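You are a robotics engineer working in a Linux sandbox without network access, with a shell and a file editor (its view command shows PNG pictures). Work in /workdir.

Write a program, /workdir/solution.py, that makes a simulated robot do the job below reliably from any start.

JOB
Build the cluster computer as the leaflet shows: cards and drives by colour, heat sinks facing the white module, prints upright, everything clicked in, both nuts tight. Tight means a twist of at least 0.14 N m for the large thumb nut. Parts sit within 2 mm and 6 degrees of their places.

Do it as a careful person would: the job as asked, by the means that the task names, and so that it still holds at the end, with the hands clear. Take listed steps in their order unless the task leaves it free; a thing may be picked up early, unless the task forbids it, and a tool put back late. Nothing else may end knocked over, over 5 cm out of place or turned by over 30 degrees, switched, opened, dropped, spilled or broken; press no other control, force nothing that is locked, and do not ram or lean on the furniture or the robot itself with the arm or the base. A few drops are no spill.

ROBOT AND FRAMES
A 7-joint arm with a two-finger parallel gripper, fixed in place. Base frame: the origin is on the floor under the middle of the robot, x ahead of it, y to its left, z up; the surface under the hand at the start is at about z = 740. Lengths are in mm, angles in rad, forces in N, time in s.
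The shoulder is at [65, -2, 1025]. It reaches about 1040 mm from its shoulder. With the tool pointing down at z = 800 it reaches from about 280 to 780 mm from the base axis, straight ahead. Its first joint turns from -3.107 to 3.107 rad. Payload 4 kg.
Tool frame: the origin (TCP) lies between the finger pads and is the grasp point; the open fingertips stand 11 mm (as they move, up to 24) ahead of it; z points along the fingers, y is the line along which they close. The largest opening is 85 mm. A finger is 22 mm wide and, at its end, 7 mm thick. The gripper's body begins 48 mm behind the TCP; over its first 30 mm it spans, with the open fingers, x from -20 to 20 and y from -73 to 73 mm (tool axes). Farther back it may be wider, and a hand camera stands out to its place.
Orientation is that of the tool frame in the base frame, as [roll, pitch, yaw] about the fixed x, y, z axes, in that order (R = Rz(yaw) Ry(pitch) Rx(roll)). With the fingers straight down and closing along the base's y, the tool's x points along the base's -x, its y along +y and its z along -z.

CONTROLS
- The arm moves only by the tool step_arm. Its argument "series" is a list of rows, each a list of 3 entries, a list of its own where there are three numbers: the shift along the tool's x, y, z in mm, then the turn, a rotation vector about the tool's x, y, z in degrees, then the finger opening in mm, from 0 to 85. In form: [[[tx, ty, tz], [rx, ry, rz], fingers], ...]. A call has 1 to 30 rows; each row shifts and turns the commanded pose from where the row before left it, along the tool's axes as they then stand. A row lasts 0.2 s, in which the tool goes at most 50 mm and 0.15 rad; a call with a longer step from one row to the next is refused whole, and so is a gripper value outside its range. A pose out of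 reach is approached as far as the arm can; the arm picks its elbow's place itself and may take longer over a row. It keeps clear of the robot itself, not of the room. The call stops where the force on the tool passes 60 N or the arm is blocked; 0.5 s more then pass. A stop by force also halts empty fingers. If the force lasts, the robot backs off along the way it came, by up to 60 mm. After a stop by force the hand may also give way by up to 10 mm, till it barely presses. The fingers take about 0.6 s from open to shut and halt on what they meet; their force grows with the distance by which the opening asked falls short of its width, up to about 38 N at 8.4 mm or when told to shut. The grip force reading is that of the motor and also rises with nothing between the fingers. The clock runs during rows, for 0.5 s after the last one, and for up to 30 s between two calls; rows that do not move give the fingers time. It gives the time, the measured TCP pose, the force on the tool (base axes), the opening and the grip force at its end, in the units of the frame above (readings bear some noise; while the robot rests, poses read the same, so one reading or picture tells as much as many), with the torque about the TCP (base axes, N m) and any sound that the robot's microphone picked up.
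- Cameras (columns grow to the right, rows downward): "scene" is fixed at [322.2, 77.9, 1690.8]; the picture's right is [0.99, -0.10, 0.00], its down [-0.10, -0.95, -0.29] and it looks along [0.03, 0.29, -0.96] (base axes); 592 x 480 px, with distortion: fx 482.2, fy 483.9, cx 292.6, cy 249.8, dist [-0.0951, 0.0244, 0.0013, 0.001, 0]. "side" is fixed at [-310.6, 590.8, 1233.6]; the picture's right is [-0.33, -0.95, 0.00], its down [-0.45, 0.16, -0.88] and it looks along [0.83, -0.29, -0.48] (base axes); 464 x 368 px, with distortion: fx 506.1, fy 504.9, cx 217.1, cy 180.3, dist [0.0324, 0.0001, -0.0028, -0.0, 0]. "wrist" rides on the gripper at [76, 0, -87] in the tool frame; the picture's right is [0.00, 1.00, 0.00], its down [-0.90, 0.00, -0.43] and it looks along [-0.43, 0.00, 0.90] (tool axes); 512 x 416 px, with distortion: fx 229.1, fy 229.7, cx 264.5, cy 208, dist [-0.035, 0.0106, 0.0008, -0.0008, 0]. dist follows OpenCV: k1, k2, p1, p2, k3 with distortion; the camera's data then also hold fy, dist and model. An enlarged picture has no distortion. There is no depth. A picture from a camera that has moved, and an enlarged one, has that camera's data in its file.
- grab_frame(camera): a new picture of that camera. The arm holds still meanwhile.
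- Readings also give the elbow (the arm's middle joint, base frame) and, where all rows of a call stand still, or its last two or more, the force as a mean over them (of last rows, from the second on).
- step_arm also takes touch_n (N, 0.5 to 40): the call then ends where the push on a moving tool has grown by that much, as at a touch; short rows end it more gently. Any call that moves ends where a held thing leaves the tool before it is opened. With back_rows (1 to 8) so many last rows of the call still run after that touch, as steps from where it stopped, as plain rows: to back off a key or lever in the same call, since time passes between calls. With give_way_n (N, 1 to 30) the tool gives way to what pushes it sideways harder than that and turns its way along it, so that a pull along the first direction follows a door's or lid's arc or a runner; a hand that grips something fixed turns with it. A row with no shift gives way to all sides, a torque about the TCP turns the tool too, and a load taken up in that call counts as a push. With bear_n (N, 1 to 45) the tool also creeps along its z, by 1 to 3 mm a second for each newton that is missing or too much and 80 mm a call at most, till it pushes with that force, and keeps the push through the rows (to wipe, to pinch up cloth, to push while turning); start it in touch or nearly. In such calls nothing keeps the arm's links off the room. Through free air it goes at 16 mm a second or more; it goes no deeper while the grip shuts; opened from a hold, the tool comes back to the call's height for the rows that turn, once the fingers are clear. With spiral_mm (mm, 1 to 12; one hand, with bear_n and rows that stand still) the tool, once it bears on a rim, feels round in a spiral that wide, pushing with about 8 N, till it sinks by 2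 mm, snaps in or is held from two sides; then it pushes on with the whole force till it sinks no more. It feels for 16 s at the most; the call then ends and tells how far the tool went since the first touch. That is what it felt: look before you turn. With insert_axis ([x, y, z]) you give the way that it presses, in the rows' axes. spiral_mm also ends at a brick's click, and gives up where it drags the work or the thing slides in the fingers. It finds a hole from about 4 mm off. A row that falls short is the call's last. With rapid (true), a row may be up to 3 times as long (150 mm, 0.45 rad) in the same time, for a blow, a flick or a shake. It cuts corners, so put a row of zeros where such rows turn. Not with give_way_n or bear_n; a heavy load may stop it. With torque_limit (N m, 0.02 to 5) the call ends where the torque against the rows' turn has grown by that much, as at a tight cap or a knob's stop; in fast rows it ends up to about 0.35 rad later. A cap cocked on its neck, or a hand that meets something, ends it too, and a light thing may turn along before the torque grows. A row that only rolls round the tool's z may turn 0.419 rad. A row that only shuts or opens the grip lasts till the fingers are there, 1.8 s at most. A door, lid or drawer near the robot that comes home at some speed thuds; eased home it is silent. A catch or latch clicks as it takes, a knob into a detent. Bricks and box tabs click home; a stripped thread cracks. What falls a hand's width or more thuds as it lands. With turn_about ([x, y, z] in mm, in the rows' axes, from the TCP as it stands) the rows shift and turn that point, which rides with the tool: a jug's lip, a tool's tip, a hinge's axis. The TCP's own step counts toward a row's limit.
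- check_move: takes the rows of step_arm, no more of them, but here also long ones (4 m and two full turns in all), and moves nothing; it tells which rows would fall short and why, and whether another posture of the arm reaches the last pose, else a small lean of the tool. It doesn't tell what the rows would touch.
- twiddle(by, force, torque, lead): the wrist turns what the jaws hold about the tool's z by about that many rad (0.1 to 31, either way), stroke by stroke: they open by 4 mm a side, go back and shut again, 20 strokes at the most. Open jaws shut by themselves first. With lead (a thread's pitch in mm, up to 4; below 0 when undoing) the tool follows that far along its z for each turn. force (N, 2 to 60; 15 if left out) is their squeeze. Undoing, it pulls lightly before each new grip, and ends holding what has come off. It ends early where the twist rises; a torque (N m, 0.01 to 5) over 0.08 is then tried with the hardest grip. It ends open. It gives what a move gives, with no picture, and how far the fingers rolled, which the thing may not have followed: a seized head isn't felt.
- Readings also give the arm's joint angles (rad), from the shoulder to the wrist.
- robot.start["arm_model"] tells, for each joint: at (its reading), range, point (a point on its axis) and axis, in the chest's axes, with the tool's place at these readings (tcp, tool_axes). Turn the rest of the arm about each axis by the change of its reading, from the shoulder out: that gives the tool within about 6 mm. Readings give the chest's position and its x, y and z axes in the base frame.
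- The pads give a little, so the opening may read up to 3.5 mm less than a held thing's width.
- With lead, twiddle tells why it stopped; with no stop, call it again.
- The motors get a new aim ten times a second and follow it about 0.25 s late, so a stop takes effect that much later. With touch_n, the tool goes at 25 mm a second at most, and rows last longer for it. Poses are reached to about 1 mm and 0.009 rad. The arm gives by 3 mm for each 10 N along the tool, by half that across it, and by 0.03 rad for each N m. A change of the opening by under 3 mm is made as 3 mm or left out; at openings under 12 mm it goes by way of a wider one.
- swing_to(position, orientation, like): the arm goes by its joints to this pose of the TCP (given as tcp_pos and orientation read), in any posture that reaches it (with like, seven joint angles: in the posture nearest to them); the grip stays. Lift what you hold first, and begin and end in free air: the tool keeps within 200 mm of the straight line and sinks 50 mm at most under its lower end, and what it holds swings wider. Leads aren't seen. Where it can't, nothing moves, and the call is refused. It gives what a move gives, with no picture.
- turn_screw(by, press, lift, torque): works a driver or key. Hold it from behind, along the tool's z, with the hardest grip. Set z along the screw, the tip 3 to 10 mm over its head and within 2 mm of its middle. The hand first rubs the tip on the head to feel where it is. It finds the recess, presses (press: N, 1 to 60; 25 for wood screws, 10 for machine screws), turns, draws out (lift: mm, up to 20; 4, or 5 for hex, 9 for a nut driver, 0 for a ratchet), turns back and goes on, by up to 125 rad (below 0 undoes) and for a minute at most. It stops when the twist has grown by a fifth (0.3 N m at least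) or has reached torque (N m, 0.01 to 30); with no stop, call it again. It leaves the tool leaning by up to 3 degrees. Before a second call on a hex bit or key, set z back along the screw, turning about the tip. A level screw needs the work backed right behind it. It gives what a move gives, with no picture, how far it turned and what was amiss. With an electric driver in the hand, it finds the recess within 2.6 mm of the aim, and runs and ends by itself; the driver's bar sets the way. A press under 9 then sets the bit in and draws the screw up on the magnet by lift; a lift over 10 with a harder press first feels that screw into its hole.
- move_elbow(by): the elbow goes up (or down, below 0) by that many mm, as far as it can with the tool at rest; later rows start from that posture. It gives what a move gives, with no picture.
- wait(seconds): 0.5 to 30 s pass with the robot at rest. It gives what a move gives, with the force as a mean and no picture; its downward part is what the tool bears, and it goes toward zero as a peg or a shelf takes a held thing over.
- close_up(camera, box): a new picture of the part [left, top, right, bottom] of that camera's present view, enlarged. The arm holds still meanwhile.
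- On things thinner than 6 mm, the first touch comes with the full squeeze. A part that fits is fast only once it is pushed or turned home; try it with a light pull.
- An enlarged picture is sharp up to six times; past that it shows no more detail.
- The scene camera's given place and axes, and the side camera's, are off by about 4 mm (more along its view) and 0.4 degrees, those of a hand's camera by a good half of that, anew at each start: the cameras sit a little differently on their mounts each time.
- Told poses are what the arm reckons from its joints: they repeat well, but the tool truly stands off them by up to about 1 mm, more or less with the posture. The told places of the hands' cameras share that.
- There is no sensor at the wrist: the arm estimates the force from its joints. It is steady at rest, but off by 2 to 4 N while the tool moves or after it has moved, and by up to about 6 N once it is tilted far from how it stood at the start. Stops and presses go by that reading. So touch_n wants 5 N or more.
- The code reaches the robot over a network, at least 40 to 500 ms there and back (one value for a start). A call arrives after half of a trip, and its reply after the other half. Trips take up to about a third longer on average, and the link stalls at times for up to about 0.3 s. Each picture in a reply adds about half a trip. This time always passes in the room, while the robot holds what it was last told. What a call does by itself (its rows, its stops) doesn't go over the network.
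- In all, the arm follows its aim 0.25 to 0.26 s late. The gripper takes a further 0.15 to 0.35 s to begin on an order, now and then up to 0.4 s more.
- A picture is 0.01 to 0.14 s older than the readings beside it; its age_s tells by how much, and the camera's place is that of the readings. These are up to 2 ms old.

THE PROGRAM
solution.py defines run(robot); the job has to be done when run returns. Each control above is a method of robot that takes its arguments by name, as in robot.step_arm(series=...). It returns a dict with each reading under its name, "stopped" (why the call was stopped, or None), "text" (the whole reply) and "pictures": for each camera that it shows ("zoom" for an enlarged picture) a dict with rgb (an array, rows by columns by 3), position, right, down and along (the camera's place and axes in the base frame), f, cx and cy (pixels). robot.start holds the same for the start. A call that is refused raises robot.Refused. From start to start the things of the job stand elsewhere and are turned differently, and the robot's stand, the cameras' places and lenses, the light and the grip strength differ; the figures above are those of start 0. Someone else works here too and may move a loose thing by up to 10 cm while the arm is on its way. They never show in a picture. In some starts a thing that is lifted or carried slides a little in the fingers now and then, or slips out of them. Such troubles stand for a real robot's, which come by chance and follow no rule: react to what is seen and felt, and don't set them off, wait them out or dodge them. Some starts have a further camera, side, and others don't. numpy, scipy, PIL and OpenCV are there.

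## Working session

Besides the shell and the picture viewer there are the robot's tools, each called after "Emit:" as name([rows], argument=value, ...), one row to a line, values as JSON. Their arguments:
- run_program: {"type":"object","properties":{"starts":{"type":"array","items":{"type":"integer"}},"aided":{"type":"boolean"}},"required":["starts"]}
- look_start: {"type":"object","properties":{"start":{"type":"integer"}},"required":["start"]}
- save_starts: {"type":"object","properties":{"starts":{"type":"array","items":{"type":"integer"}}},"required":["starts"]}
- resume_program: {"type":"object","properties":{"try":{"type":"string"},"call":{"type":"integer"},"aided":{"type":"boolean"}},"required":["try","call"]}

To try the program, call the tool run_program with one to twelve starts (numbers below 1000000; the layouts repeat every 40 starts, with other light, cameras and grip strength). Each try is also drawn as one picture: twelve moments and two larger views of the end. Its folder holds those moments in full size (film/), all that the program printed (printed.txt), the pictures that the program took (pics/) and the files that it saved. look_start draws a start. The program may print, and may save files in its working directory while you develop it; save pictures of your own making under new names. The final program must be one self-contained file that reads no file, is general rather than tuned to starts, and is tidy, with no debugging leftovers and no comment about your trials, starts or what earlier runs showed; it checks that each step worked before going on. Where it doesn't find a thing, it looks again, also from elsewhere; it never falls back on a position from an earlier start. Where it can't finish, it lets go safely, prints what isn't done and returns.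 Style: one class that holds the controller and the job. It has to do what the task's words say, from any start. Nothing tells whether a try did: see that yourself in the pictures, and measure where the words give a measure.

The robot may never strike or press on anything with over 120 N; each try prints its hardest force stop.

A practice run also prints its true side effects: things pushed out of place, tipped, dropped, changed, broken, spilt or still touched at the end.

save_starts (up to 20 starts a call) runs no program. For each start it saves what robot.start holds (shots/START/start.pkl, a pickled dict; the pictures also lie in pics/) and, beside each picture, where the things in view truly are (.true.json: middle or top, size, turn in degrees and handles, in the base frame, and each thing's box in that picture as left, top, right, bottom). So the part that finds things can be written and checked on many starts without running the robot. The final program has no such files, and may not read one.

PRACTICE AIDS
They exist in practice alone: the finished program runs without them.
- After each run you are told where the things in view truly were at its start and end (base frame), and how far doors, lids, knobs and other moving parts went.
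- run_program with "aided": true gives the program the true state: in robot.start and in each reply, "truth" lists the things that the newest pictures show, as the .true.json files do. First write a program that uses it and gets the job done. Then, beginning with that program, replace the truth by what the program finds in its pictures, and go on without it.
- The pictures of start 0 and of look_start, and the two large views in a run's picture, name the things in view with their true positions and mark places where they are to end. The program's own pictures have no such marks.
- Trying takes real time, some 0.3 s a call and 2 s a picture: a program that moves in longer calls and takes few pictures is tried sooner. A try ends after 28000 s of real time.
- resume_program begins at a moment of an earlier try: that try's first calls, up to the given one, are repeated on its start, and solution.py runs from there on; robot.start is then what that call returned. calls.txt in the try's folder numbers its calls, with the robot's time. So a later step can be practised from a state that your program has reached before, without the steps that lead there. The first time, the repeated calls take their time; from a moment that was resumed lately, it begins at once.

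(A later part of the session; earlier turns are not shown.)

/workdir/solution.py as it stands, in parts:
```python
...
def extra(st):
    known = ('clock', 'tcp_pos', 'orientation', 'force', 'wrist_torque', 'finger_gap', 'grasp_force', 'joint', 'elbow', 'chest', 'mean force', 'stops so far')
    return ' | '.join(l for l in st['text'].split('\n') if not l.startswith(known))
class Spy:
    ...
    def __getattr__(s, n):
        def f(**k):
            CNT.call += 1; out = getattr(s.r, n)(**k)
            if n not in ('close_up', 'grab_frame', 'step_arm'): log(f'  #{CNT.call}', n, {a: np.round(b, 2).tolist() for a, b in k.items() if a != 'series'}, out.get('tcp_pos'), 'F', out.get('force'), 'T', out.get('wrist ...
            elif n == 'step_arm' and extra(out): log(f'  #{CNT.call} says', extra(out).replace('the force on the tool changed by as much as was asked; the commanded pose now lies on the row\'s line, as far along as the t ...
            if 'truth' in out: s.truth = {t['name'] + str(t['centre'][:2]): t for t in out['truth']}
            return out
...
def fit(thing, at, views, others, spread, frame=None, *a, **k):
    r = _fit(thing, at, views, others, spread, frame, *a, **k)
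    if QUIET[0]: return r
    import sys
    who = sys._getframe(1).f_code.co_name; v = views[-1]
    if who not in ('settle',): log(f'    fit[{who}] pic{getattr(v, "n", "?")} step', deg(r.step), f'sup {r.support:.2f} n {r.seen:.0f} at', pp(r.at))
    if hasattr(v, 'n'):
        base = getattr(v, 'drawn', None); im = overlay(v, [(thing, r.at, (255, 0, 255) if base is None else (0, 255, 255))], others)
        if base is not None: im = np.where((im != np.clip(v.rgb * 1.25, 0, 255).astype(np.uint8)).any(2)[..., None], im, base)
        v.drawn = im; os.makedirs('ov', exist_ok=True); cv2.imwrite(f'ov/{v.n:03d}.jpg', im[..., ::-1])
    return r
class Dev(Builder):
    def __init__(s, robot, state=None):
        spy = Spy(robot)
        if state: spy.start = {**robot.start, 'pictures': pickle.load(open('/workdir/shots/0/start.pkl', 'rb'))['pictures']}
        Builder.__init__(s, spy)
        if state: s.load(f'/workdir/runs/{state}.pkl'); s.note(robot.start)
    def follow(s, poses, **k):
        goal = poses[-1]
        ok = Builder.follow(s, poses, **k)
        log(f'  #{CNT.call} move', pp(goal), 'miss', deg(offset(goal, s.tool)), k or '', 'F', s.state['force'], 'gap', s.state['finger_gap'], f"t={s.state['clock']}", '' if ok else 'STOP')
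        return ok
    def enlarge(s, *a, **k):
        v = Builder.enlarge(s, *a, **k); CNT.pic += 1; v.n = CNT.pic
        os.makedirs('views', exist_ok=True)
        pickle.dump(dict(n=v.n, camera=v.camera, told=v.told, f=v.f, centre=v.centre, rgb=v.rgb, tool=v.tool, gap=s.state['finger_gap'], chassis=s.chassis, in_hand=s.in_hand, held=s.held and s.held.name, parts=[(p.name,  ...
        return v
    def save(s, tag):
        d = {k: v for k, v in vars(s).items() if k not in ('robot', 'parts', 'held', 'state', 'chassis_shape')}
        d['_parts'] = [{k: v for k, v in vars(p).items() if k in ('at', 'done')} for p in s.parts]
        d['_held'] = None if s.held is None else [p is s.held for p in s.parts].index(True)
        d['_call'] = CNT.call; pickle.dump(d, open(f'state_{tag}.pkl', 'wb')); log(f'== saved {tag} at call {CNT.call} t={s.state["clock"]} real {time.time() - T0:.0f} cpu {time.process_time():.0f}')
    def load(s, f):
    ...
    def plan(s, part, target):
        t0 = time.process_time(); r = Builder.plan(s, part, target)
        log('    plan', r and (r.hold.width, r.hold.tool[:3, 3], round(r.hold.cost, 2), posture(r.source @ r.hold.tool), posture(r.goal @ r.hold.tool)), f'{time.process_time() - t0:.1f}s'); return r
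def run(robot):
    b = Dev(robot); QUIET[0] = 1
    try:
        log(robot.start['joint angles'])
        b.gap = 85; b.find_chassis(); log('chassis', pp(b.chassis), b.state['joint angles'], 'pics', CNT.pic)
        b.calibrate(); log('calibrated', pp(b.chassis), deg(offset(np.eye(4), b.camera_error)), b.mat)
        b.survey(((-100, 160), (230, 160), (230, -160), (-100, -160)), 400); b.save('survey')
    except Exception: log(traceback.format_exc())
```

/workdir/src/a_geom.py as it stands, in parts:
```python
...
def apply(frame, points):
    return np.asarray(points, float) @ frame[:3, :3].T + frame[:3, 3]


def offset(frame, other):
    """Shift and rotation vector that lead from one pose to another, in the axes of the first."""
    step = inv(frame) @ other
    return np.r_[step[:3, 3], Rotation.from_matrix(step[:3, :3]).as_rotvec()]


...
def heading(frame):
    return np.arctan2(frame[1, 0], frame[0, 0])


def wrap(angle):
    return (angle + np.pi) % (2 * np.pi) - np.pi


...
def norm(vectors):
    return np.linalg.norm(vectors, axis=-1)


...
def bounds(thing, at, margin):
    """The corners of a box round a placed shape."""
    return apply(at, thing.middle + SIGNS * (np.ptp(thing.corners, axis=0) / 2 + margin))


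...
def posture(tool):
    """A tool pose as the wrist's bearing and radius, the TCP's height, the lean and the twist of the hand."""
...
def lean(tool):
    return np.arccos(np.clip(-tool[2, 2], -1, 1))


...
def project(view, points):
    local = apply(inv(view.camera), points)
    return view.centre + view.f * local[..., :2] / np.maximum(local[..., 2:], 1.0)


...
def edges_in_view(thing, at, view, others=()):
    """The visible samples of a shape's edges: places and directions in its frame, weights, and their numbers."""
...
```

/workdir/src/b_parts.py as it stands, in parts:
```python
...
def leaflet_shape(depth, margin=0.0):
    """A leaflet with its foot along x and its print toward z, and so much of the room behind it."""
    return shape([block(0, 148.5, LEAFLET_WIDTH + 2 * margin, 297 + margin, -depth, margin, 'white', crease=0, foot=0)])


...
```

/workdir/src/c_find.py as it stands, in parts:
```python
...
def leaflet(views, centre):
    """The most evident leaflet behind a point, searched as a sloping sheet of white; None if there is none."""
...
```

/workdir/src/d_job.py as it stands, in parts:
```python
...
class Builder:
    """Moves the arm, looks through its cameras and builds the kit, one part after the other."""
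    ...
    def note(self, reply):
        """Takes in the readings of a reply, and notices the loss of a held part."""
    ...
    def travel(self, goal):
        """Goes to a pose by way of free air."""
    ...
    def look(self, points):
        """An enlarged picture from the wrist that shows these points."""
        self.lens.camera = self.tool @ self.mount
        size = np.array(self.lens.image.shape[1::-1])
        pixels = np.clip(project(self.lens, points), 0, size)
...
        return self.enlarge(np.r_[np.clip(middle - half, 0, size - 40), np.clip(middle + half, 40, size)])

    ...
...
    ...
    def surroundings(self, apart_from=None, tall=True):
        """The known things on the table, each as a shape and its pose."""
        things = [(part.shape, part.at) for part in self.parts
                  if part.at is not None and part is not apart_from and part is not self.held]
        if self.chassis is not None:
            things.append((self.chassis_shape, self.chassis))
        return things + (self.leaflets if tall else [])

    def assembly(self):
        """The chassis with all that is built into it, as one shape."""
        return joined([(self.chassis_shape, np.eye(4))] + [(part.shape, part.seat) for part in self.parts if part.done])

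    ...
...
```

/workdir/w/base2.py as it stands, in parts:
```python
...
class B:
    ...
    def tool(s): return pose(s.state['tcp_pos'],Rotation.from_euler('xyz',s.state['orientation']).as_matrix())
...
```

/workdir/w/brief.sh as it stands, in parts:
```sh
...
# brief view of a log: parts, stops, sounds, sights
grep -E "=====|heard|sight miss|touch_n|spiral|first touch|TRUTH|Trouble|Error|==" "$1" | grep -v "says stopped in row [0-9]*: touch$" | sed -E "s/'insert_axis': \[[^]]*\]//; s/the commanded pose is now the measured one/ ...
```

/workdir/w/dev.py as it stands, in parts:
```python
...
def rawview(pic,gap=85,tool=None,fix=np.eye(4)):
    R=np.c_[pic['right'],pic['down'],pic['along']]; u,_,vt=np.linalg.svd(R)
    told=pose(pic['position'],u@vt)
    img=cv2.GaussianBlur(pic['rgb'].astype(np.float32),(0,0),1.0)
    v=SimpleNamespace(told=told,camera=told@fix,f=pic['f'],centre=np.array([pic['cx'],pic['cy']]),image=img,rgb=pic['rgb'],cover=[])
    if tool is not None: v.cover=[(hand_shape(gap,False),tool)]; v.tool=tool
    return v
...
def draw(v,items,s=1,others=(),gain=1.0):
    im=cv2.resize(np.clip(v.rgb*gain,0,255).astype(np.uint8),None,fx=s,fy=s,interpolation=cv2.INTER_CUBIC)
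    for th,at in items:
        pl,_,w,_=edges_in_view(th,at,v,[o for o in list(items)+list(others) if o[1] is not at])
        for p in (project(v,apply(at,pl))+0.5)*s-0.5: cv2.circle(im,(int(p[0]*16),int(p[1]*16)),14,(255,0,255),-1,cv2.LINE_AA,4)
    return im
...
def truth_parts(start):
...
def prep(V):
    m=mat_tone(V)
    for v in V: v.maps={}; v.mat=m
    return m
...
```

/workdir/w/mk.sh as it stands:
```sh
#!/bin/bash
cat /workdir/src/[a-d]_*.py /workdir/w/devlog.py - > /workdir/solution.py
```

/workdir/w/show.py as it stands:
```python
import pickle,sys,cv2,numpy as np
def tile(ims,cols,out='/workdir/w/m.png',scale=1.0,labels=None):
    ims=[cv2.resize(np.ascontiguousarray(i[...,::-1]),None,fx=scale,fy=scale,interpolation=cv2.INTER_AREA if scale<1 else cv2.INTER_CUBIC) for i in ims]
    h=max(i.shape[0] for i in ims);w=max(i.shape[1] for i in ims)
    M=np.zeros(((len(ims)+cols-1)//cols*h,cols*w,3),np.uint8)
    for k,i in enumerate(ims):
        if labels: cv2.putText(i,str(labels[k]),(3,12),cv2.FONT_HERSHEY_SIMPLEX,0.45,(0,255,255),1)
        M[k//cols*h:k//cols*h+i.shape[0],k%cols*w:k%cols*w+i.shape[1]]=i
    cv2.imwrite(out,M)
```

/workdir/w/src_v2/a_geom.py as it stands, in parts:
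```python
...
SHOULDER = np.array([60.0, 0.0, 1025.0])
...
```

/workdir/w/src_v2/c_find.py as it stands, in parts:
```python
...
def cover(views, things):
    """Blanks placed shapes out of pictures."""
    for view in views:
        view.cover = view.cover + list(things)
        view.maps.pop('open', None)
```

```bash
        """Moves the tool to one pose after the other, then rests for some rows."""
        poses = [self.tool]
        for goal in goals:
            twist = np.clip(self.state['joint angles'][6], -1, 1) if len(poses) == 1 else 0.0
            poses += path(poses[-1], goal, stride, twist)
        return self.follow(poses[1:] + [poses[-1]] * pause, **options)

    def nudge(self, goal, **options):
        """A fine move; it leaves out a turn that is too small for the arm to make."""
        if norm(offset(self.tool, goal)[3:]) < 0.009:
            point = self.in_hand[:3, 3] if self.held else np.zeros(3)
            goal = pose(apply(goal, point) - apply(self.tool, point)) @ self.tool
        return self.move(goal, **options)

    def set_gap(self, gap):
        self.gap = gap
        self.move(pause=1)

    def draw_back(self, distance):
        """Takes the hand up and out; a second go makes up for a stop by the force that is still on it."""
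        clear = drawn_in(backed(self.tool, distance))
        return self.move(clear, stride=20) or self.move(clear, stride=20)

    def aloft(self, tool, extra=0.0):
        """The pose over a given one at which the hand and its load pass over all but the leaflets."""
        tops = [apply(at, body.corners)[:, 2].max() for body, at in self.surroundings(tall=False)]
        lowest = min(apply(at, body.corners)[:, 2].min() for body, at in self.load(tool))
        return drawn_in(raised(tool, max(max(tops + [self.table + 100]) + 20 + extra - lowest, 0)))

    def load(self, tool):
        """The hand and what it holds, each as a shape and its pose."""
        if self.held:
            return [(hand_shape(self.hold.width), tool), (self.held.shape, tool @ self.in_hand)]
        return [(hand_shape(round(self.gap)), tool)]

    def clear_of_leaflets(self, tool):
        return all(clearance(body, at, self.leaflets) > 10 for body, at in self.load(tool))

    def travel(self, goal):
        """Goes to a pose by way of free air."""
        step = offset(self.tool, goal)
        way = [goal]
        if norm(step[:3]) > 25 or norm(step[3:]) > 0.2:
            for extra in range(0, 200, 40):
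                way = [self.aloft(self.tool, extra), self.aloft(goal, extra), goal]
                if all(map(self.clear_of_leaflets, path(way[0], way[1], 25)[:-1])):
                    break
        if not self.move(*way):
            raise Trouble('the arm was held up on its way')

    def swing(self, tool):
        """Goes to a pose in free air by the joints, so that the elbow ends up straight over the arm."""
        direction, *_, twist = posture(tool)
        try:
            self.note(self.robot.swing_to(position=tool[:3, 3].tolist(),
                                          orientation=Rotation.from_matrix(tool[:3, :3]).as_euler('xyz').tolist(),
                                          like=[direction, 0.4, 0.0, 1.4, 0.0, 1.3, twist]))
        except self.robot.Refused:
            self.travel(tool)

    # ------------------------------------------------------------ looking

    @staticmethod
    def camera_pose(picture):
        axes = np.c_[picture['right'], picture['down'], picture['along']]
        return pose(picture['position'], Rotation.from_matrix(axes).as_matrix())

    def view_of(self, picture):
        return SimpleNamespace(camera=self.camera_pose(picture), f=picture['f'], cover=[], rgb=picture['rgb'],
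                               maps={}, mat=self.mat,
                               centre=np.array([picture['cx'], picture['cy']]),
                               image=cv2.GaussianBlur(picture['rgb'].astype(np.float32), (0, 0), 1.0))

    def look(self, points):
        """An enlarged picture from the wrist that shows these points."""
        self.lens.camera = self.tool @ self.mount
        size = np.array(self.lens.image.shape[1::-1])
        pixels = np.clip(project(self.lens, points), 0, size)
        middle, half = (pixels.max(0) + pixels.min(0)) / 2, np.maximum(np.ptp(pixels, axis=0) / 2 + 4, size / 12)
        return self.enlarge(np.r_[np.clip(middle - half, 0, size - 40), np.clip(middle + half, 40, size)])

    def look_round(self):
        """Two enlarged pictures that show all that the wrist camera sees past the fingers."""
        size = np.tile(self.lens.image.shape[1::-1], 2)
        return [self.enlarge(size * box) for box in ((0, 0, 0.57, 0.57), (0.43, 0, 1, 0.57))]

    def enlarge(self, box):
        reply = self.robot.close_up(camera='wrist', box=[int(value) for value in box])
        self.listen(reply)
        view = self.view_of(reply['pictures']['zoom'])
        view.told = view.camera
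        self.reckon(view.told)
        view.tool = self.tool
        view.camera = view.told @ self.camera_error
        view.cover = [(hand_shape(round(min(self.state['finger_gap'], 85)), False), self.tool)] + self.leaflets
        return view

    def reckon(self, camera):
        """Reconciles the tool's readings with the told places of the wrist camera, which are steadier."""
        self.sightings.append((self.tool[:3, :3], camera[:3, 3] - self.state['tcp_pos'],
                               self.tool[:3, :3].T @ camera[:3, :3]))
        turns, gaps, mounts = map(np.array, zip(*self.sightings))
        terms = np.vstack([np.c_[turn, np.eye(3)] for turn in turns] + [0.2 * np.eye(6)[:3]])
        solution = np.linalg.lstsq(terms, np.r_[gaps.ravel(), 0.2 * CAMERA_MOUNT], rcond=None)[0]
        self.mount, self.bias = pose(solution[:3], Rotation.from_matrix(mounts.mean(0)).as_matrix()), solution[3:]
        self.tool = camera @ inv(self.mount)

    def viewpoint(self, target, twist, height):
        """The tool pose from which the camera, about this high over a point, has it well clear of the fingers."""
        for height in height + np.arange(0, 200, 25):
            tool = pointing_down((0, 0, 0), bearing(target) + twist)
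            tool[:3, 3] = target + height * Z - apply(tool @ self.mount, (0, 0, 0)) + 0.15 * height * tool[:3, 0]
            tool = leaned(tool, target)
            if self.clear_of_leaflets(tool):
                break
        return tool

    def peer(self, target, twist, height):
        """Pictures of the table round a point."""
        self.travel(self.viewpoint(target, twist, height))
        return self.look_round()

    # ------------------------------------------------------------ knowing where things are

    def surroundings(self, apart_from=None, tall=True):
        """The known things on the table, each as a shape and its pose."""
        things = [(part.shape, part.at) for part in self.parts
                  if part.at is not None and part is not apart_from and part is not self.held]
        if self.chassis is not None:
            things.append((self.chassis_shape, self.chassis))
        return things + (self.leaflets if tall else [])

    def assembly(self):
        """The chassis with all that is built into it, as one shape."""
        return joined([(self.chassis_shape, np.eye(4))] + [(part.shape, part.seat) for part in self.parts if part.done])

    def place_chassis(self, at):
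        self.chassis = pose(np.r_[at[:2, 3], self.table], heading(at) * Z)
        for part in self.parts:
            if part.seated:
                part.at = self.chassis @ part.seat

    def spot_chassis(self, views, centre, radius):
        """Searches pictures for the chassis; tells whether they show it."""
        places = search(model('chassis', self.assembly(), self.chassis_shape.solids[0]), [np.eye(4)], views, centre,
                        radius, ())
        if places and places[0].score > 0.4:
            self.place_chassis(places[0].at)
            return True
        return False

    def find_chassis(self):
        """Looks for the chassis, first in the direction in which the scene camera looks."""
        scene = self.camera_pose(self.robot.start['pictures']['scene'])
        ahead = bearing(apply(scene, (self.table - scene[2, 3]) / scene[2, 2] * Z))
        for turn, radius in ((0, 500), (-0.5, 560), (0.5, 560), (0, 380), (-1.1, 480), (1.1, 480), (0, 660)):
            spot = apply(pose(SHOULDER * (1, 1, 0), (ahead + turn) * Z), (radius, 0, self.table))
            self.swing(self.viewpoint(spot, 0, 420))
            views = self.look_round()
            for view in views:
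                view.mat = mat_tone(views)
            if self.spot_chassis(views, spot, 400):
                return
        raise Trouble('the chassis is nowhere to be seen')

    def calibrate(self):
        """Measures the chassis from several sides, and with it how the wrist camera sits on its mount."""
        centre = apply(self.chassis, (0, 10, 10))
        views = []
        for twist, height in ((-2.0, 230), (-0.7, 290), (0.7, 230), (2.0, 290)):
            self.travel(self.viewpoint(centre, twist, height))
            views.append(self.look(bounds(self.chassis_shape, self.chassis, 5)))
            if len(views) == 1:
                self.chassis = fit(self.chassis_shape, self.chassis, views, (), (10, 10, 1, 0.001, 0.001, 0.1),
                                   widths=(6, 3, 1.5, 0.8)).at
        stiffness = np.diag(np.array([20, 20, 0.5, 1e-4, 1e-4, 0.1, 3, 3, 3, 0.005, 0.005, 0.005]) ** -2.0)
        start, step = pose(np.r_[self.chassis[:2, 3], self.table], heading(self.chassis) * Z), np.zeros(12)
        for width in (2.5, 1.5, 0.8, 0.5, 0.3):
            searches = [edge_search(self.chassis_shape, self.chassis, view, (), 3 * width) for view in views]
            for _ in range(4):
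                normal, pull = stiffness.copy(), -stiffness @ step
                for found in filter(None, searches):
                    error, trust = edge_errors(found, self.chassis, width)
                    slopes = np.c_[edge_slopes(found, self.chassis, self.chassis),
                                   -edge_slopes(found, self.chassis, found.view.camera)]
                    normal += (slopes.T * trust * 0.15 / width) @ slopes
                    pull += (slopes.T * trust * 0.15 / width) @ error
                step += np.linalg.solve(normal, pull)
                self.chassis, self.camera_error = moved(start, step[:6]), moved(np.eye(4), step[6:])
                for view in views:
                    view.camera = view.told @ self.camera_error
        self.table, self.mat = self.chassis[2, 3], mat_tone(views)

    def survey(self):
        """Looks all round the chassis for the leaflets and the loose parts, each time from other places."""
        centre = self.chassis[:3, 3]
        frame = pose(centre, (bearing(centre) + 0.35 * self.surveys) * Z)
        views = []
        for outward, left, twist in ((-100, 160, 0), (70, 220, 0.6), (230, 150, 0), (230, -130, 0), (60, -170, -0.6),
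                                     (-100, -130, 0)):
            views += self.peer(apply(frame, (outward, left, 0)), twist, 400)
        while not self.surveys and len(self.leaflets) < 3 and (at := leaflet(views, centre)) is not None:
            self.leaflets.append((leaflet_shape(130, 3), at))
            for view in views:
                view.cover.append(self.leaflets[-1])
                view.maps.pop('open', None)
        self.surveys += 1
        self.identify([part for part in self.parts if not part.seated], views, centre, 480)

    def identify(self, parts, views, centre, radius):
        """Gives loose parts the best rated places in the pictures, the most certain first."""
        for part in parts:
            part.at = part.hint = None
        others = self.surroundings()
        places = {part.name: part for part in parts}
        places = {name: search(part, [pose(part.stand * Z)], views, centre, radius, others) for name, part in places.items()}
        pairs = [(found, part) for part in parts for found in places[part.name] if found.score > 0.15]
        for found, part in sorted(pairs, key=lambda pair: norm((pair[0].at[:3, 3] - centre)[:2]) / 2000 - pair[0].score):
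            if part.at is None and not taken(part, found.at, self.surroundings()):
                if found.score > SURE:
                    part.at = found.at
                elif part.hint is None:
                    part.hint = found.at[:3, 3]
        for part in parts:
            if part.at is not None and back_to_front(part, part.at, views, self.surroundings(apart_from=part)):
                part.at = part.at @ pose(turn=np.pi * Z)

    def inspect_hint(self, part):
        """Takes a closer look round the place where a part may be."""
        if part.at is None and part.hint is not None:
            spot = np.r_[part.hint[:2], self.table]
            self.identify([part], self.peer(spot, -0.9, 310) + self.peer(spot, 0.9, 310), spot, 180)

    def hunt(self, part):
        """Looks for a part until its place is known: first where it may be, then all over the mat."""
        self.inspect_hint(part)
        for _ in range(2):
            if part.at is None:
                self.survey()
                self.inspect_hint(part)
        if part.at is None:
            part.decoys = []
            raise Trouble('it is nowhere to be seen')

    # ------------------------------------------------------------ choosing a grip

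    def strain(self, tool, gap, others, lift):
        """How awkward a tool pose is: infinite if it is out of reach or the hand has no room there."""
        if not (in_reach(tool) and in_reach(backed(tool, lift))):
            return np.inf
        hand = hand_shape(round(gap))
        if apply(tool, hand.corners)[:, 2].min() < self.table + 0.5:
            return np.inf
        room = 8.0
        for back in (0, 25, 55):
            room = clearance(hand, backed(tool, back), others, room)
            if room < 0.5:
                return np.inf
        return (8 - room) / 8 + 2 * lean(tool) + max(0, abs(posture(tool)[5]) - 2.2)

    def best_pose(self, part, at, tool, gap, lift):
        """Of the like poses of a part at a place, the least awkward for a given hold, and how awkward it is."""
        others = self.surroundings(apart_from=part)
        choices = [at @ pose(turn=2 * np.pi * turn / part.turns * Z) for turn in range(part.turns)]
        choices.sort(key=lambda choice: abs(posture(choice @ tool)[5] - posture(self.tool)[5]))
        best = (np.inf, None)
        for rank, choice in enumerate(choices):
            if best[0] > 0.05 * rank:
                cost = 0.05 * rank + self.strain(choice @ tool, gap, others, lift)
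                best = min(best, (cost, choice), key=lambda pair: pair[0])
        return best

    def plan(self, part):
        """Chooses the hold that suits both where a part lies and its seat."""
        best, least = None, np.inf
        for hold in sorted(part.holds, key=lambda hold: hold.cost):
            if hold.cost >= least:
                break
            cost, source = self.best_pose(part, part.at, hold.grip, hold.gap, 30)
            if hold.cost + cost < least:
                cost += self.best_pose(part, self.chassis @ part.seat, hold.tool, hold.width + 6, part.entry + 10)[0]
                if hold.cost + cost < least:
                    best, least = (hold, source), hold.cost + cost
        if best is None:
            part.at, part.hint = None, part.at[:3, 3]
            raise Trouble('the hand has no room to take it')
        self.hold, part.at = best

    # ------------------------------------------------------------ taking a part

    def confirm(self, part, spread):
        """Checks in a close picture that a loose part is still where it was seen, and refines its pose."""
        view = self.look(bounds(part.shape, part.at, 2 * spread))
        found = settle(part, part.at, [view], self.surroundings(apart_from=part), spread)
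        if found.support < SURE or found.match < 0.25:
            part.decoys.append(apply(part.at, part.key.centre))
            part.at, part.hint = None, part.at[:3, 3]
            raise Trouble('it is not where it was seen')
        step, part.at = offset(part.at, found.at), found.at
        return norm(step[:3]) < 2 * spread and norm(step[3:]) < 0.2

    def take(self, part):
        """Picks a part up."""
        if part.at is None:
            self.hunt(part)
        for _ in range(3):
            self.plan(part)
            self.gap = self.hold.gap
            self.travel(drawn_in(backed(part.at @ self.hold.grip, 55)))
            if self.confirm(part, 4.0):
                break
        self.move(backed(part.at @ self.hold.grip, 30))
        if not self.nudge(part.at @ self.hold.grip, touch_n=LIGHT_TOUCH):
            raise Trouble('the fingers met something beside it')
        self.confirm(part, 2.0)
        if norm(offset(self.tool, part.at @ self.hold.grip)[:3]) > 1.8:
            self.nudge(part.at @ self.hold.grip, touch_n=LIGHT_TOUCH)
        step = offset(self.hold.grip, inv(part.at) @ self.tool) * (1, 0, 1, 0, 1, 0)
        self.set_gap(0.0)
        if not -4 < self.state['finger_gap'] - self.hold.width < 2.5:
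            raise Trouble('the fingers did not close on it squarely')
        self.held, self.in_hand = part, inv(moved(self.hold.tool, step))
        self.gripped = self.in_hand
        if not self.move(raised(self.tool, part.stand + 15), stride=10):
            raise Trouble('it would not come up')

    def feel(self, view, others):
        """Measures how the held part sits between the fingers, where it may have slid."""
        def fitted(start, spread, widths):
            return fit(self.held.shape, start, [view], others, spread, frame, widths)

        frame, start = view.tool @ pose(15 * Z), view.tool @ self.gripped
        found = fitted(start, (1.0, 0.7, 1.0, 0.01, 0.02, 0.01), (1.0, 0.5, 0.3))
        slid = max((fitted(frame @ pose(down * Z, pitch * Y) @ inv(frame) @ start, (4, 0.7, 4, 0.01, 0.1, 0.01),
                           (3.0, 1.5, 0.7, 0.3)) for down in (0, 6) for pitch in (0, -0.2, 0.2)),
                   key=lambda other: other.support)
        if slid.support > max(found.support + 0.07, 0.4):
            found, self.gripped = slid, inv(view.tool) @ slid.at
        self.in_hand = inv(view.tool) @ found.at
        return found

    def let_go(self):
        """Opens the fingers and draws them back."""
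        self.held = None
        self.set_gap(self.hold.width + 6)
        self.draw_back(45)

    def put_back(self):
        """Sets the held part down where it was taken from."""
        part = self.held
        self.travel(drawn_in(raised(part.at @ inv(self.in_hand), part.stand + 15)))
        self.feel(self.look(bounds(part.shape, self.tool @ self.in_hand, 8)), ())
        self.nudge(raised(part.at @ inv(self.in_hand), part.stand + 5))
        self.move(raised(self.tool, -part.stand - 15), touch_n=LIGHT_TOUCH, stride=3)
        part.at = self.tool @ self.in_hand
        self.let_go()

    # ------------------------------------------------------------ building a part in

    def sight(self, seat, reach=1.0):
        """Measures the held part and its seat in one picture; gives the tool pose that has the part seated."""
        part, assembly = self.held, self.assembly()
        around = apply(self.chassis @ seat, 25 * reach * np.array([X, Y, -X, -Y]))
        view = self.look(np.vstack([around] + [bounds(part.shape, at, 3) for at in (self.tool @ self.in_hand, self.chassis @ seat)]))
        held = self.feel(view, [(assembly, self.chassis)])
        found = fit(assembly, self.chassis, [view], [(part.shape, held.at)],
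                    (reach, reach, 0.3, 0.002, 0.002, 0.005 * reach), self.chassis @ seat, (reach, reach / 2, 0.5, 0.3))
        if found.support < 0.36 and reach > 1:
            centre = self.chassis[:3, 3]
            if not self.spot_chassis(self.peer(centre, posture(self.tool)[5], 380), centre, 180):
                raise Trouble('the chassis is not where it was')
            raise Trouble('the chassis has been moved')
        self.place_chassis((found.at + self.chassis) / 2)
        return found.at @ seat @ inv(self.in_hand)

    def short_of(self, seated):
        """How far the held part is from its seat: sideways, and in height."""
        step = (self.tool @ self.in_hand - seated @ self.in_hand)[:3, 3]
        return norm(step[:2]), step[2]

    def bring(self, part):
        """Carries the held part to the chassis and lines it up just over its seat; gives that seat."""
        for _ in range(2):
            cost, goal = self.best_pose(part, self.chassis @ part.seat, inv(self.in_hand), self.hold.width, part.entry + 5)
            if goal is None or cost == np.inf:
                self.put_back()
                raise Trouble('it has slid too far in the fingers')
            seat, before = inv(self.chassis) @ goal, self.in_hand
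            self.travel(self.aloft(raised(goal, part.entry + 10) @ inv(self.in_hand)))
            seated = self.sight(seat, 2.0)
            if norm(offset(before, self.in_hand) / (3, 3, 3, 0.05, 0.05, 0.05)) < 1:
                break
        self.move(raised(seated, max(self.short_of(seated)[1] - 25, part.entry + 10)))
        for _ in range(4):
            if not self.nudge(raised(seated, part.entry + 3), stride=15, touch_n=LIGHT_TOUCH):
                self.draw_back(8)
            seated = self.sight(seat)
            if self.short_of(seated)[0] < 0.6:
                break
        return seat

    def push(self, force):
        """Pushes straight down up to a force."""
        self.move(raised(self.tool, -0.3 * force - 10), stride=2, touch_n=force)

    def feel_in(self, force):
        """Feels round for the opening under the held part, then pushes."""
        self.move(pause=5, bear_n=force, spiral_mm=3.0, insert_axis=(self.tool[:3, :3].T @ -Z).tolist())

    def insert(self, part):
        """Sets the held part into its seat, as far as the grip can push it, and lets go."""
        seat = self.bring(part)
        self.clicked = False
        self.move(raised(self.tool, -part.entry - 12), touch_n=LIGHT_TOUCH, stride=5)
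        short = self.short_of(self.sight(seat))[1]
        if short > part.snug and not self.clicked:
            self.feel_in(10)
            short = self.short_of(self.sight(seat))[1]
        allowed = part.snug
        if part.snaps and part.kind != 'backplane' and short < part.snug:
            for force in (13, 19):
                if not self.clicked:
                    self.push(force)
            if not self.clicked:
                self.feel_in(20)
            short, allowed = self.short_of(self.sight(seat))[1], 3.0
        if short > allowed and not self.clicked:
            raise Trouble('it would not go into its seat')
        part.seated, part.at = True, self.tool @ self.in_hand
        self.let_go()

    def height_in_seat(self, part):
        """Checks that a part which was let go stands in its seat; tells how far over its end place."""
        view = self.look(bounds(part.shape, part.at, 8))
        found = fit(part.shape, part.at, [view], self.surroundings(apart_from=part), (0.7, 0.7, 2, 0.02, 0.02, 0.02),
                    widths=(2.0, 1.0, 0.5, 0.3))
        if found.support < 0.3:
            part.seated, part.at, part.hint = False, None, part.at[:3, 3]
            raise Trouble('it did not stay in its seat')
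        return found.at[2, 3] - (self.chassis @ part.seat)[2, 3]

    def press_home(self, part):
        """Presses with shut fingers on a part that stands in its seat."""
        top = pointing_down((SLOTS['green'] * (part.kind == 'backplane'), 0, part.shape.corners[:, 2].max() + finger_reach(0)), 0)
        tool = min((self.chassis @ part.seat @ top @ pose(turn=turn * Z) for turn in (0, np.pi)),
                   key=lambda tool: abs(posture(tool)[5] - posture(self.tool)[5]) + 10 * (not in_reach(tool)))
        self.gap = 0.0
        self.travel(raised(tool, 30))
        self.move(raised(tool, -6), touch_n=LIGHT_TOUCH, stride=5)
        for force in (30, 40):
            if not self.clicked:
                self.push(force)
        self.draw_back(15)
        part.at = self.chassis @ part.seat
        self.gap = self.hold.width + 6
        self.draw_back(25)

    def tighten(self, part):
        """Runs a nut down its rod in rolls that keep within the wrist's turn, until it resists twice in a row."""
        rod, resisted = (self.chassis @ part.seat)[:3, 3], 0
        for _ in range(24):
            self.gap = 28.0
            tool = pointing_down(np.r_[rod[:2], part.at[2, 3] + 2.5 + finger_reach(20)], bearing(rod) + 2.0)
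            if norm(self.tool[:3, 3] - tool[:3, 3]) > 10:
                self.travel(raised(tool, 20))
            roll = posture(self.tool)[5] - posture(tool)[5]
            self.follow([self.tool @ pose(turn=share * roll * Z) for share in np.linspace(0, 1, 2 + int(abs(roll) / 0.4))])
            if not self.move(tool, touch_n=LIGHT_TOUCH):
                raise Trouble('the fingers met something beside it')
            self.note(self.robot.twiddle(by=4.0, lead=NUT_PITCH, torque=NUT_TWIST))
            part.at = raised(part.at, -NUT_PITCH * self.state['fingers rolled'] / (2 * np.pi))
            part.at[2, 3] = max(part.at[2, 3], rod[2])
            stopped = self.state['stopped'] or ''
            if stopped and 'twist' not in stopped:
                raise Trouble(stopped)
            resisted = resisted + 1 if stopped else 0
            if resisted == 2:
                self.draw_back(45)
                return
        raise Trouble('it would not come tight')

    def secure(self, part):
        """Does what a part in its seat still needs, and checks the outcome."""
        self.height_in_seat(part)
        if part.kind == 'nut':
            self.tighten(part)
        elif part.snaps and not self.clicked:
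            self.press_home(part)
        else:
            return
        if self.height_in_seat(part) > 3 and not self.clicked:
            raise Trouble('it stands too high')

    # ------------------------------------------------------------ the job

    def build_in(self, part):
        """Takes one part to its place; after a mishap it clears the hand and goes on from how things stand."""
        for attempt in range(1, 11):
            try:
                if not part.seated:
                    if not self.held:
                        self.take(part)
                    self.insert(part)
                self.secure(part)
                part.done, part.at = True, self.chassis @ part.seat
                return
            except Trouble as trouble:
                print(f'{part.name}: {trouble}')
                self.recover(part, attempt % 3 == 0)
        raise Trouble(f'the {part.name} could not be built in')

    def recover(self, part, start_over):
        """Takes the hand out of harm's way; to start over, it puts its load back and will try another hold."""
        try:
            if not self.held and self.hold:
                self.set_gap(max(self.gap, self.hold.width + 6))
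            self.draw_back(part.entry + 10 if self.held else 45)
            if self.hold and start_over:
                self.hold.cost += 2
                if self.held:
                    self.put_back()
        except Trouble as trouble:
            print(f'{part.name}: {trouble}')

    def build(self):
        try:
            self.find_chassis()
            self.calibrate()
            self.survey()
            for part in self.parts:
                self.inspect_hint(part)
            for part in self.parts:
                self.build_in(part)
        except Trouble as trouble:
            print(f'Stopping: {trouble}.')
        self.retire()
        missing = [part.name for part in self.parts if not part.done]
        print(f'Not built in: {", ".join(missing)}.' if missing else 'The cluster computer is built.')

    def retire(self):
        """Leaves the hand empty and high over the work."""
        try:
            if self.held:
                self.put_back()
            self.move(self.aloft(self.tool, 80))
        except Trouble as trouble:
            print(f'While clearing the hand: {trouble}.')


def run(robot):
    Builder(robot).build()
E
grep -n "rolled" -r runs/019_start0/calls.txt | head -3; python - <<'E'
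import pickle
d=pickle.load(open('/workdir/shots/0/start.pkl','rb')); print(d.keys()); print(d['text'])
E
```

```text
dict_keys(['stopped', 'text', 'clock', 'tcp_pos', 'orientation', 'force', 'wrist_torque', 'finger_gap', 'grasp_force', 'joint angles', 'elbow', 'chest position', 'chest axes', 'pictures', 'arm_model'])
clock: 0.0
tcp_pos: [188.2, 419.6, 1025.1]
orientation: [3.141, 0.0, -3.141]
force: [0.0, 0.0, 0.0]
wrist_torque: [0.0, 0.0, 0.0]
finger_gap: 85.2
grasp_force: 0.1
joint angles: [1.271, 0.332, -0.002, 1.524, 0.0, 1.286, 1.871]
elbow: [106.1, 129.1, 1422.9]
chest position: [0.0, 0.1, 1024.9]
chest axes: [[1.0, 0.0, 0.0], [0.0, 1.0, 0.0], [0.0, 0.0, 1.0]]
```

```bash
cd /workdir && df -h . | tail -1; du -sh runs/015_start0/* | sort -h | tail -5; ls runs/021_start163/pics | head -8; head -12 runs/021_start163/calls.txt | cut -c1-150; cat w/lay.py
```

```text
/dev/vda        252G  3.1G   79G   4% /
3.1M	runs/015_start0/state_nut13.pkl
3.3M	runs/015_start0/film
6.6M	runs/015_start0/ov
36M	runs/015_start0/pics
79M	runs/015_start0/views
000_scene.json
000_scene.png
000_side.json
000_side.png
000_wrist.json
000_wrist.png
003_zoom.json
003_zoom.png
1 8.1 s swing_to
2 8.2 s close_up
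3 8.3 s close_up
4 12.9 s step_arm
5 12.9 s close_up
6 16.0 s step_arm
7 16.1 s close_up
8 19.2 s step_arm
9 19.3 s close_up
10 22.3 s step_arm
11 22.3 s close_up
12 26.3 s step_arm
import json,glob,pickle,numpy as np
import cv2
def things(s):
    T=[]
    for c in ('scene','wrist','side'):
        try: L=json.load(open(f'/workdir/shots/{s}/pics/000_{c}.true.json'))['things']
        except FileNotFoundError: continue
        for t in L:
            if not any(u['name']==t['name'] and u['centre']==t['centre'] for u in T): T.append(t)
    return T
if __name__=='__main__':
  names=set()
  for s in range(40):
    T=things(s); d=pickle.load(open(f'shots/{s}/start.pkl','rb'))
    for t in T: names.add((t['name'],tuple(t['size'])))
    ch=[t for t in T if t['name']=='cluster chassis']
    sc=d['pictures']['scene']
    print(s,len(T),ch[0]['centre'] if ch else None,ch[0]['yaw'] if ch else None,ch[0]['foot_top_z'] if ch else None,'tcp',d['tcp_pos'],d['orientation'],'chest',d['chest position'],np.round(d['chest axes'][0],2),'cam',sc['position'],sc['f'],list(d['pictures']),d['pictures']['wrist']['f'],d['pictures']['wrist']['rgb'].shape,sc['rgb'].shape)
  for n in sorted(names): print(n)
```

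```bash
cd /workdir && cat > w/devlog.py <<'E'


# ===== development only
import time, pickle, os, traceback, sys
np.set_printoptions(suppress=True, precision=2, linewidth=220)
START = int(os.getcwd().split('start')[-1]) if 'start' in os.getcwd() else 0
LOG = open('log.txt', 'w'); T0 = time.time(); CNT = SimpleNamespace(call=0, pic=0, fit=0); _print = print
def log(*a): _print(*a, file=LOG, flush=True)
def print(*a): log('!!!', f'#{CNT.call}', *a); _print(*a)
def deg(v): return np.round(np.asarray(v) * [1, 1, 1, 57.3, 57.3, 57.3], 2)
def pp(f): return np.r_[f[:3, 3], np.degrees([heading(f), np.arccos(min(1, abs(f[2, 2])))])].round(1)
def extra(st):
    known = ('clock', 'tcp_pos', 'orientation', 'force', 'wrist_torque', 'finger_gap', 'grasp_force', 'joint', 'elbow', 'chest', 'mean force', 'stops so far')
    return ' | '.join(l for l in st['text'].split('\n') if not l.startswith(known))
class Spy:
    def __init__(s, r): s.r = r; s.start = r.start; s.Refused = r.Refused
    def __getattr__(s, n):
        def f(**k):
            CNT.call += 1; out = getattr(s.r, n)(**k)
            if n not in ('close_up', 'grab_frame', 'step_arm'): log(f'  #{CNT.call}', n, {a: np.round(b, 2).tolist() for a, b in k.items() if a != 'series'}, out.get('tcp_pos'), 'F', out.get('force'), 'T', out.get('wrist_torque'), out.get('finger_gap'), f"t={out.get('clock')}", extra(out))
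            elif n == 'step_arm' and extra(out): log(f'  #{CNT.call} says', extra(out).replace('the force on the tool changed by as much as was asked; the commanded pose now lies on the row\'s line, as far along as the tool got', 'touch'))
            elif 'heard' in out['text']: log(f'  #{CNT.call} says', out['text'])
            return out
        return f
_fit = fit
def overlay(v, items, others=()):
    im = np.clip(v.rgb * 1.25, 0, 255).astype(np.uint8)
    for th, at, col in items:
        pl = edges_in_view(th, at, v, others)[0]
        for p in project(v, apply(at, pl)): cv2.circle(im, (int(p[0] * 16), int(p[1] * 16)), 13, col, -1, cv2.LINE_AA, 4)
    return im
def mark(v, thing, at, others=()):
    if not hasattr(v, 'n'): return
    base = getattr(v, 'drawn', None); im = overlay(v, [(thing, at, (255, 0, 255) if base is None else (0, 255, 255))], others)
    if base is not None: im = np.where((im != np.clip(v.rgb * 1.25, 0, 255).astype(np.uint8)).any(2)[..., None], im, base)
    v.drawn = im; os.makedirs('ov', exist_ok=True); cv2.imwrite(f'ov/{v.n:03d}.jpg', im[..., ::-1])
FITS = []
def fit(thing, at, views, others, spread, frame=None, *a, **k):
    r = _fit(thing, at, views, others, spread, frame, *a, **k)
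    who = sys._getframe(1).f_code.co_name
    if who == 'fitted': FITS.append(r)
    elif who not in ('settle', 'leaflet'):
        log(f'    fit[{who}] pic{getattr(views[-1], "n", "?")} step', deg(r.step), f'sup {r.support:.2f} n {r.seen:.0f} at', pp(r.at)); mark(views[-1], thing, r.at, others)
    return r
_settle = settle
def settle(part, at, views, others, spread):
    r = _settle(part, at, views, others, spread)
    if sys._getframe(1).f_code.co_name == 'confirm':
        log(f'    confirm pic{views[-1].n} step', deg(offset(at, r.at)), f'sup {r.support:.2f} match {r.match:.2f} n {r.seen:.0f} at', pp(r.at)); mark(views[-1], part.shape, r.at, others)
    return r
_search = search
def search(part, *a):
    r = _search(part, *a); seen = []
    for f in r:
        if all(norm((f.at - g.at)[:3, 3]) > 8 for g in seen): seen.append(f)
    log('    search', part.name, ' | '.join(f'{f.score:.2f} ({f.support:.2f}/{f.match:.2f}) {pp(f.at)[[0, 1, 3]].round()}' for f in seen[:3])); return r
KEEP = ('at', 'hint', 'decoys', 'seated', 'done')
class Dev(Builder):
    def __init__(s, robot, state=None):
        spy = Spy(robot)
        if state: spy.start = {**robot.start, 'pictures': pickle.load(open('/workdir/shots/0/start.pkl', 'rb'))['pictures']}
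        Builder.__init__(s, spy)
        if state: s.load(f'/workdir/runs/{state}.pkl'); s.note(robot.start)
    def follow(s, poses, **k):
        goal = poses[-1]; ok = None
        try: ok = Builder.follow(s, poses, **k)
        finally: log(f'  #{CNT.call} move', pp(goal), 'miss', deg(offset(goal, s.tool)), {a: b for a, b in k.items() if a != 'insert_axis'} or '', 'F', s.state['force'], 'gap', s.state['finger_gap'], f"t={s.state['clock']}", '' if ok else 'STOP')
        return ok
    def enlarge(s, *a, **k):
        v = Builder.enlarge(s, *a, **k); CNT.pic += 1; v.n = CNT.call
        os.makedirs('views', exist_ok=True)
        pickle.dump(dict(n=v.n, camera=v.camera, told=v.told, f=v.f, centre=v.centre, rgb=v.rgb, tool=v.tool, gap=s.state['finger_gap'], chassis=s.chassis, in_hand=s.in_hand, gripped=s.gripped, mat=s.mat, leaflets=[l[1] for l in s.leaflets], held=s.held and s.held.name, parts=[(p.name, p.at, p.done) for p in s.parts]), open(f'views/{v.n:03d}.pkl', 'wb'))
        return v
    def save(s, tag):
        d = {k: v for k, v in vars(s).items() if k not in ('robot', 'parts', 'held', 'state', 'chassis_shape', 'leaflets')}
        d['_parts'] = [{k: v for k, v in vars(p).items() if k in KEEP} for p in s.parts]; d['_leaflets'] = [l[1] for l in s.leaflets]
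        d['_held'] = None if s.held is None else [p is s.held for p in s.parts].index(True)
        d['_call'] = CNT.call; pickle.dump(d, open(f'state_{tag}.pkl', 'wb')); log(f'== saved {tag} at call {CNT.call} t={s.state["clock"]} real {time.time() - T0:.0f} cpu {time.process_time():.0f} joints', s.state['joint angles'])
    def load(s, f):
        d = pickle.load(open(f, 'rb'))
        for p, q in zip(s.parts, d.pop('_parts')): vars(p).update(q)
        CNT.call = d.pop('_call'); h = d.pop('_held'); s.held = None if h is None else s.parts[h]; s.leaflets = [(leaflet_shape(130, 3), at) for at in d.pop('_leaflets')]
        vars(s).update(d); s.state = s.robot.start
    def build_in(s, part):
        k = [p is part for p in s.parts].index(True); s.save(str(k)); log('=====', k, part.name); Builder.build_in(s, part)
    def recover(s, part, *a):
        s.save(f'c{CNT.call}'); Builder.recover(s, part, *a)
    def carry_on(s, last=99):
        try:
            for k, part in enumerate(s.parts):
                if not part.done and k <= last: s.build_in(part)
        except Trouble as trouble: print(f'Stopping: {trouble}.')
        s.retire()
    def orbit(s, heights=(260, 290, 260, 290)):
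        centre = apply(s.chassis, (0, 10, 20)); V = []
        for twist, h in zip((-2.0, -0.7, 0.7, 2.0), heights):
            s.travel(s.viewpoint(centre, twist, h)); V.append(s.look(bounds(s.assembly(), s.chassis, 3))); log('orbit', V[-1].n)
        ch = _fit(s.chassis_shape, s.chassis, V, [(p.shape, p.at) for p in s.parts if p.done], (2, 2, 1, .002, .002, .01)).at
        for p in s.parts:
            if p.done:
                r = _fit(p.shape, ch @ p.seat, V, s.surroundings(apart_from=p), (2, 2, 3, .03, .03, .03 if p.turns < 3 else 1e-4)); log('   END', p.name, deg(r.step), f'sup {r.support:.2f} n {r.seen:.0f}')
    def feel(s, view, others):
        FITS.clear(); g = s.gripped; r = Builder.feel(s, view, others)
        log(f'    feel pic{view.n} sup {FITS[0].support:.2f} wide {max(f.support for f in FITS[1:]):.2f} n {r.seen:.0f} in hand', deg(offset(s.hold.tool, inv(s.in_hand))), 'SLID' if s.gripped is not g else ''); mark(view, s.held.shape, r.at, others); return r
    def sight(s, seat, *a):
        m = Builder.sight(s, seat, *a); log('    sight miss', deg(offset(m @ s.in_hand, s.tool @ s.in_hand))); return m
    def height_in_seat(s, part):
        h = Builder.height_in_seat(s, part); log(f'    height in seat {h:.1f} clicked {s.clicked}'); return h
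    def plan(s, part):
        t0 = time.process_time(); Builder.plan(s, part); h = s.hold
        log('    plan', h.width, h.tool[:3, 3], f'cost {h.cost:.2f} gap {h.gap}', posture(part.at @ h.grip), f'{time.process_time() - t0:.1f}s')
    def calibrate(s):
        Builder.calibrate(s); log('calibrated', pp(s.chassis), deg(offset(np.eye(4), s.camera_error)), s.mat)
    def survey(s):
        log('survey'); Builder.survey(s); log('  leaflets', [pp(l[1]) for l in s.leaflets], 'unknown', [p.name for p in s.parts if p.at is None])
def guarded(f):
    try: f()
    except Exception: log(traceback.format_exc()); _print(traceback.format_exc())
E
cat > w/tp.py <<'E'
exec(open('/workdir/w/dev.py').read()); exec(open('/workdir/src/d_job.py').read())
import time
def scene_leaflets(d,ch):
    p=d['pictures']['scene']; K=np.array([[p['f'],0,p['cx']],[0,p['fy'],p['cy']],[0,0,1]]); K2=K.copy(); K2[1,1]=p['f']
    v=rawview({**p,'rgb':cv2.undistort(p['rgb'],K,np.array(p['dist']),None,K2)}); prep([v]); L=[]
    while len(L)<2 and (at:=leaflet([v],ch[:3,3])) is not None:
        L.append((leaflet_shape(130,3),at)); v.cover.append(L[-1]); v.maps.pop('open')
    return L,v
ims=[]
for s in map(int,sys.argv[1:]):
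    d=pickle.load(open(f'/workdir/shots/{s}/start.pkl','rb')); b=Builder(SimpleNamespace(start=d)); ch,P=truth_parts(s); b.chassis=ch; b.parts=P; out=[]
    b.leaflets,v=scene_leaflets(d,ch); v.cover=[]; ims.append(draw(v,[(leaflet_shape(3),l[1]) for l in b.leaflets])); t0=time.time()
    for p in P:
        if p.at is None: continue
        if p.kind=='backplane' and p.tilt>3: out.append(f'bp tilt {p.tilt}')
        at=p.at; o=p.at[:3,3]-SHOULDER
        try:
            b.plan(p); h=b.hold
            if h.cost>0: out.append(f'{p.name} c{h.cost:.1f} roll{(h.gap-h.width-10)*2:.0f} lean{np.degrees(lean(p.at@h.grip)):.0f}')
        except Trouble: out.append(f'{p.name} NONE r={norm(o[:2]):.0f} yaw-bearing={np.degrees(wrap(heading(at)-np.arctan2(o[1],o[0]))):.0f} at {apply(inv(ch),at[:3,3])[:2].round()}')
        p.at=ch@p.seat
    o=ch[:3,3]-SHOULDER; print(s,len(b.leaflets),f'r={norm(o[:2]):.0f} rel={np.degrees(wrap(heading(ch)+np.pi/2-np.arctan2(o[1],o[0]))):.0f}',' | '.join(out),f'{time.time()-t0:.0f}s',flush=True)
tile(ims,5,out=f'/workdir/w/m{sys.argv[1]}.png',scale=0.6)
E
export OMP_NUM_THREADS=1 OPENBLAS_NUM_THREADS=1; python w/tp.py $(seq 0 19) > w/tp1.txt 2>&1 & python w/tp.py $(seq 20 39) > w/tp2.txt 2>&1; wait; cat w/tp1.txt w/tp2.txt
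```

```text
0 0 r=507 rel=6 guide c0.5 roll0 lean0 3s
1 2 r=467 rel=-1 plate c0.7 roll0 lean0 4s
2 2 r=512 rel=-24 guide c1.6 roll0 lean20 4s
3 2 r=579 rel=-4 bp tilt 6 | backplane c1.2 roll0 lean0 | guide c0.5 roll0 lean0 | guide c1.2 roll0 lean10 | pillar c0.3 roll0 lean10 | pillar c0.3 roll0 lean10 9s
4 1 r=518 rel=-9  3s
5 2 r=477 rel=-13 bp tilt 8 3s
6 1 r=477 rel=-21  4s
7 1 r=508 rel=-2 bp tilt 7 | guide c0.9 roll0 lean0 5s
8 2 r=467 rel=-1 guide c0.5 roll0 lean0 5s
9 0 r=583 rel=-16 guide c0.3 roll0 lean10 | guide c3.0 roll16 lean16 | fan c0.3 roll0 lean10 | pillar c0.3 roll0 lean10 | pillar c0.7 roll0 lean20 12s
10 2 r=457 rel=-4 bp tilt 7 5s
11 0 r=508 rel=-23 bp tilt 13 4s
12 2 r=515 rel=-20  6s
13 2 r=587 rel=5 bp tilt 5 | guide c0.3 roll0 lean10 | fan c0.3 roll0 lean10 4s
14 2 r=573 rel=-18 bp tilt 14 | backplane c3.5 roll10 lean13 | guide c1.9 roll0 lean30 | guide c0.5 roll0 lean0 | pillar c0.3 roll0 lean10 | pillar c0.3 roll0 lean10 9s
15 0 r=423 rel=-15 bp tilt 5 5s
16 2 r=458 rel=-4 guide c0.5 roll0 lean0 | guide c0.5 roll0 lean0 5s
17 2 r=538 rel=-15 bp tilt 7 | guide c0.5 roll0 lean0 | pillar c0.3 roll0 lean10 6s
18 2 r=526 rel=-17 guide c0.5 roll0 lean0 | guide c1.1 roll0 lean20 | pillar c0.3 roll0 lean10 | pillar c0.3 roll0 lean10 | yellow drive c2.3 roll3 lean30 14s
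19 2 r=510 rel=-16 bp tilt 11 | guide c1.8 roll8 lean8 4s
20 2 r=570 rel=-15 bp tilt 5 | guide c1.1 roll0 lean20 | guide c2.6 roll16 lean16 7s
21 2 r=505 rel=-20 bp tilt 19 | guide c0.5 roll0 lean0 | guide c2.6 roll16 lean16 6s
22 2 r=401 rel=5 bp tilt 7 4s
23 1 r=564 rel=-11 guide c1.8 roll8 lean8 4s
24 2 r=536 rel=-13 guide c0.9 roll0 lean0 5s
25 1 r=546 rel=-8 bp tilt 7 | guide c0.8 roll0 lean10 4s
26 2 r=481 rel=-13  3s
27 1 r=495 rel=-12  3s
28 2 r=538 rel=166 bp tilt 6 | guide c0.9 roll0 lean0 | guide c0.9 roll0 lean0 7s
29 2 r=418 rel=-1 bp tilt 5 5s
30 2 r=406 rel=-10 backplane c1.2 roll0 lean0 | guide c0.9 roll0 lean0 5s
31 2 r=536 rel=-10 white module c0.7 roll0 lean20 | guide c0.9 roll0 lean0 | yellow drive c0.3 roll0 lean10 7s
32 2 r=571 rel=-6 fan c1.6 roll6 lean6 6s
33 0 r=525 rel=-10 bp tilt 6 | backplane c0.2 roll0 lean0 | guide c2.2 roll8 lean8 6s
34 2 r=492 rel=-20 bp tilt 7 5s
35 2 r=523 rel=-17 guide c0.5 roll0 lean0 5s
36 1 r=400 rel=-5  3s
37 2 r=504 rel=-3 bp tilt 7 | guide c0.3 roll0 lean10 6s
38 2 r=485 rel=-3 bp tilt 8 | backplane c0.2 roll0 lean0 3s
39 2 r=584 rel=-20 bp tilt 6 | guide c1.1 roll0 lean20 | guide c1.1 roll0 lean20 | pillar c0.3 roll0 lean10 10s
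```

```bash
cd /workdir
w/mk.sh <<'E'
def run(robot):
    b = Dev(robot); guarded(b.build); guarded(b.orbit)
E
python -c "
import ast;ast.parse(open('/workdir/solution.py').read())"; python -m pyflakes solution.py 2>/dev/null | head; wc -l src/*.py
```

```text
  425 src/a_geom.py
  162 src/b_parts.py
  229 src/c_find.py
  617 src/d_job.py
 1433 total
```

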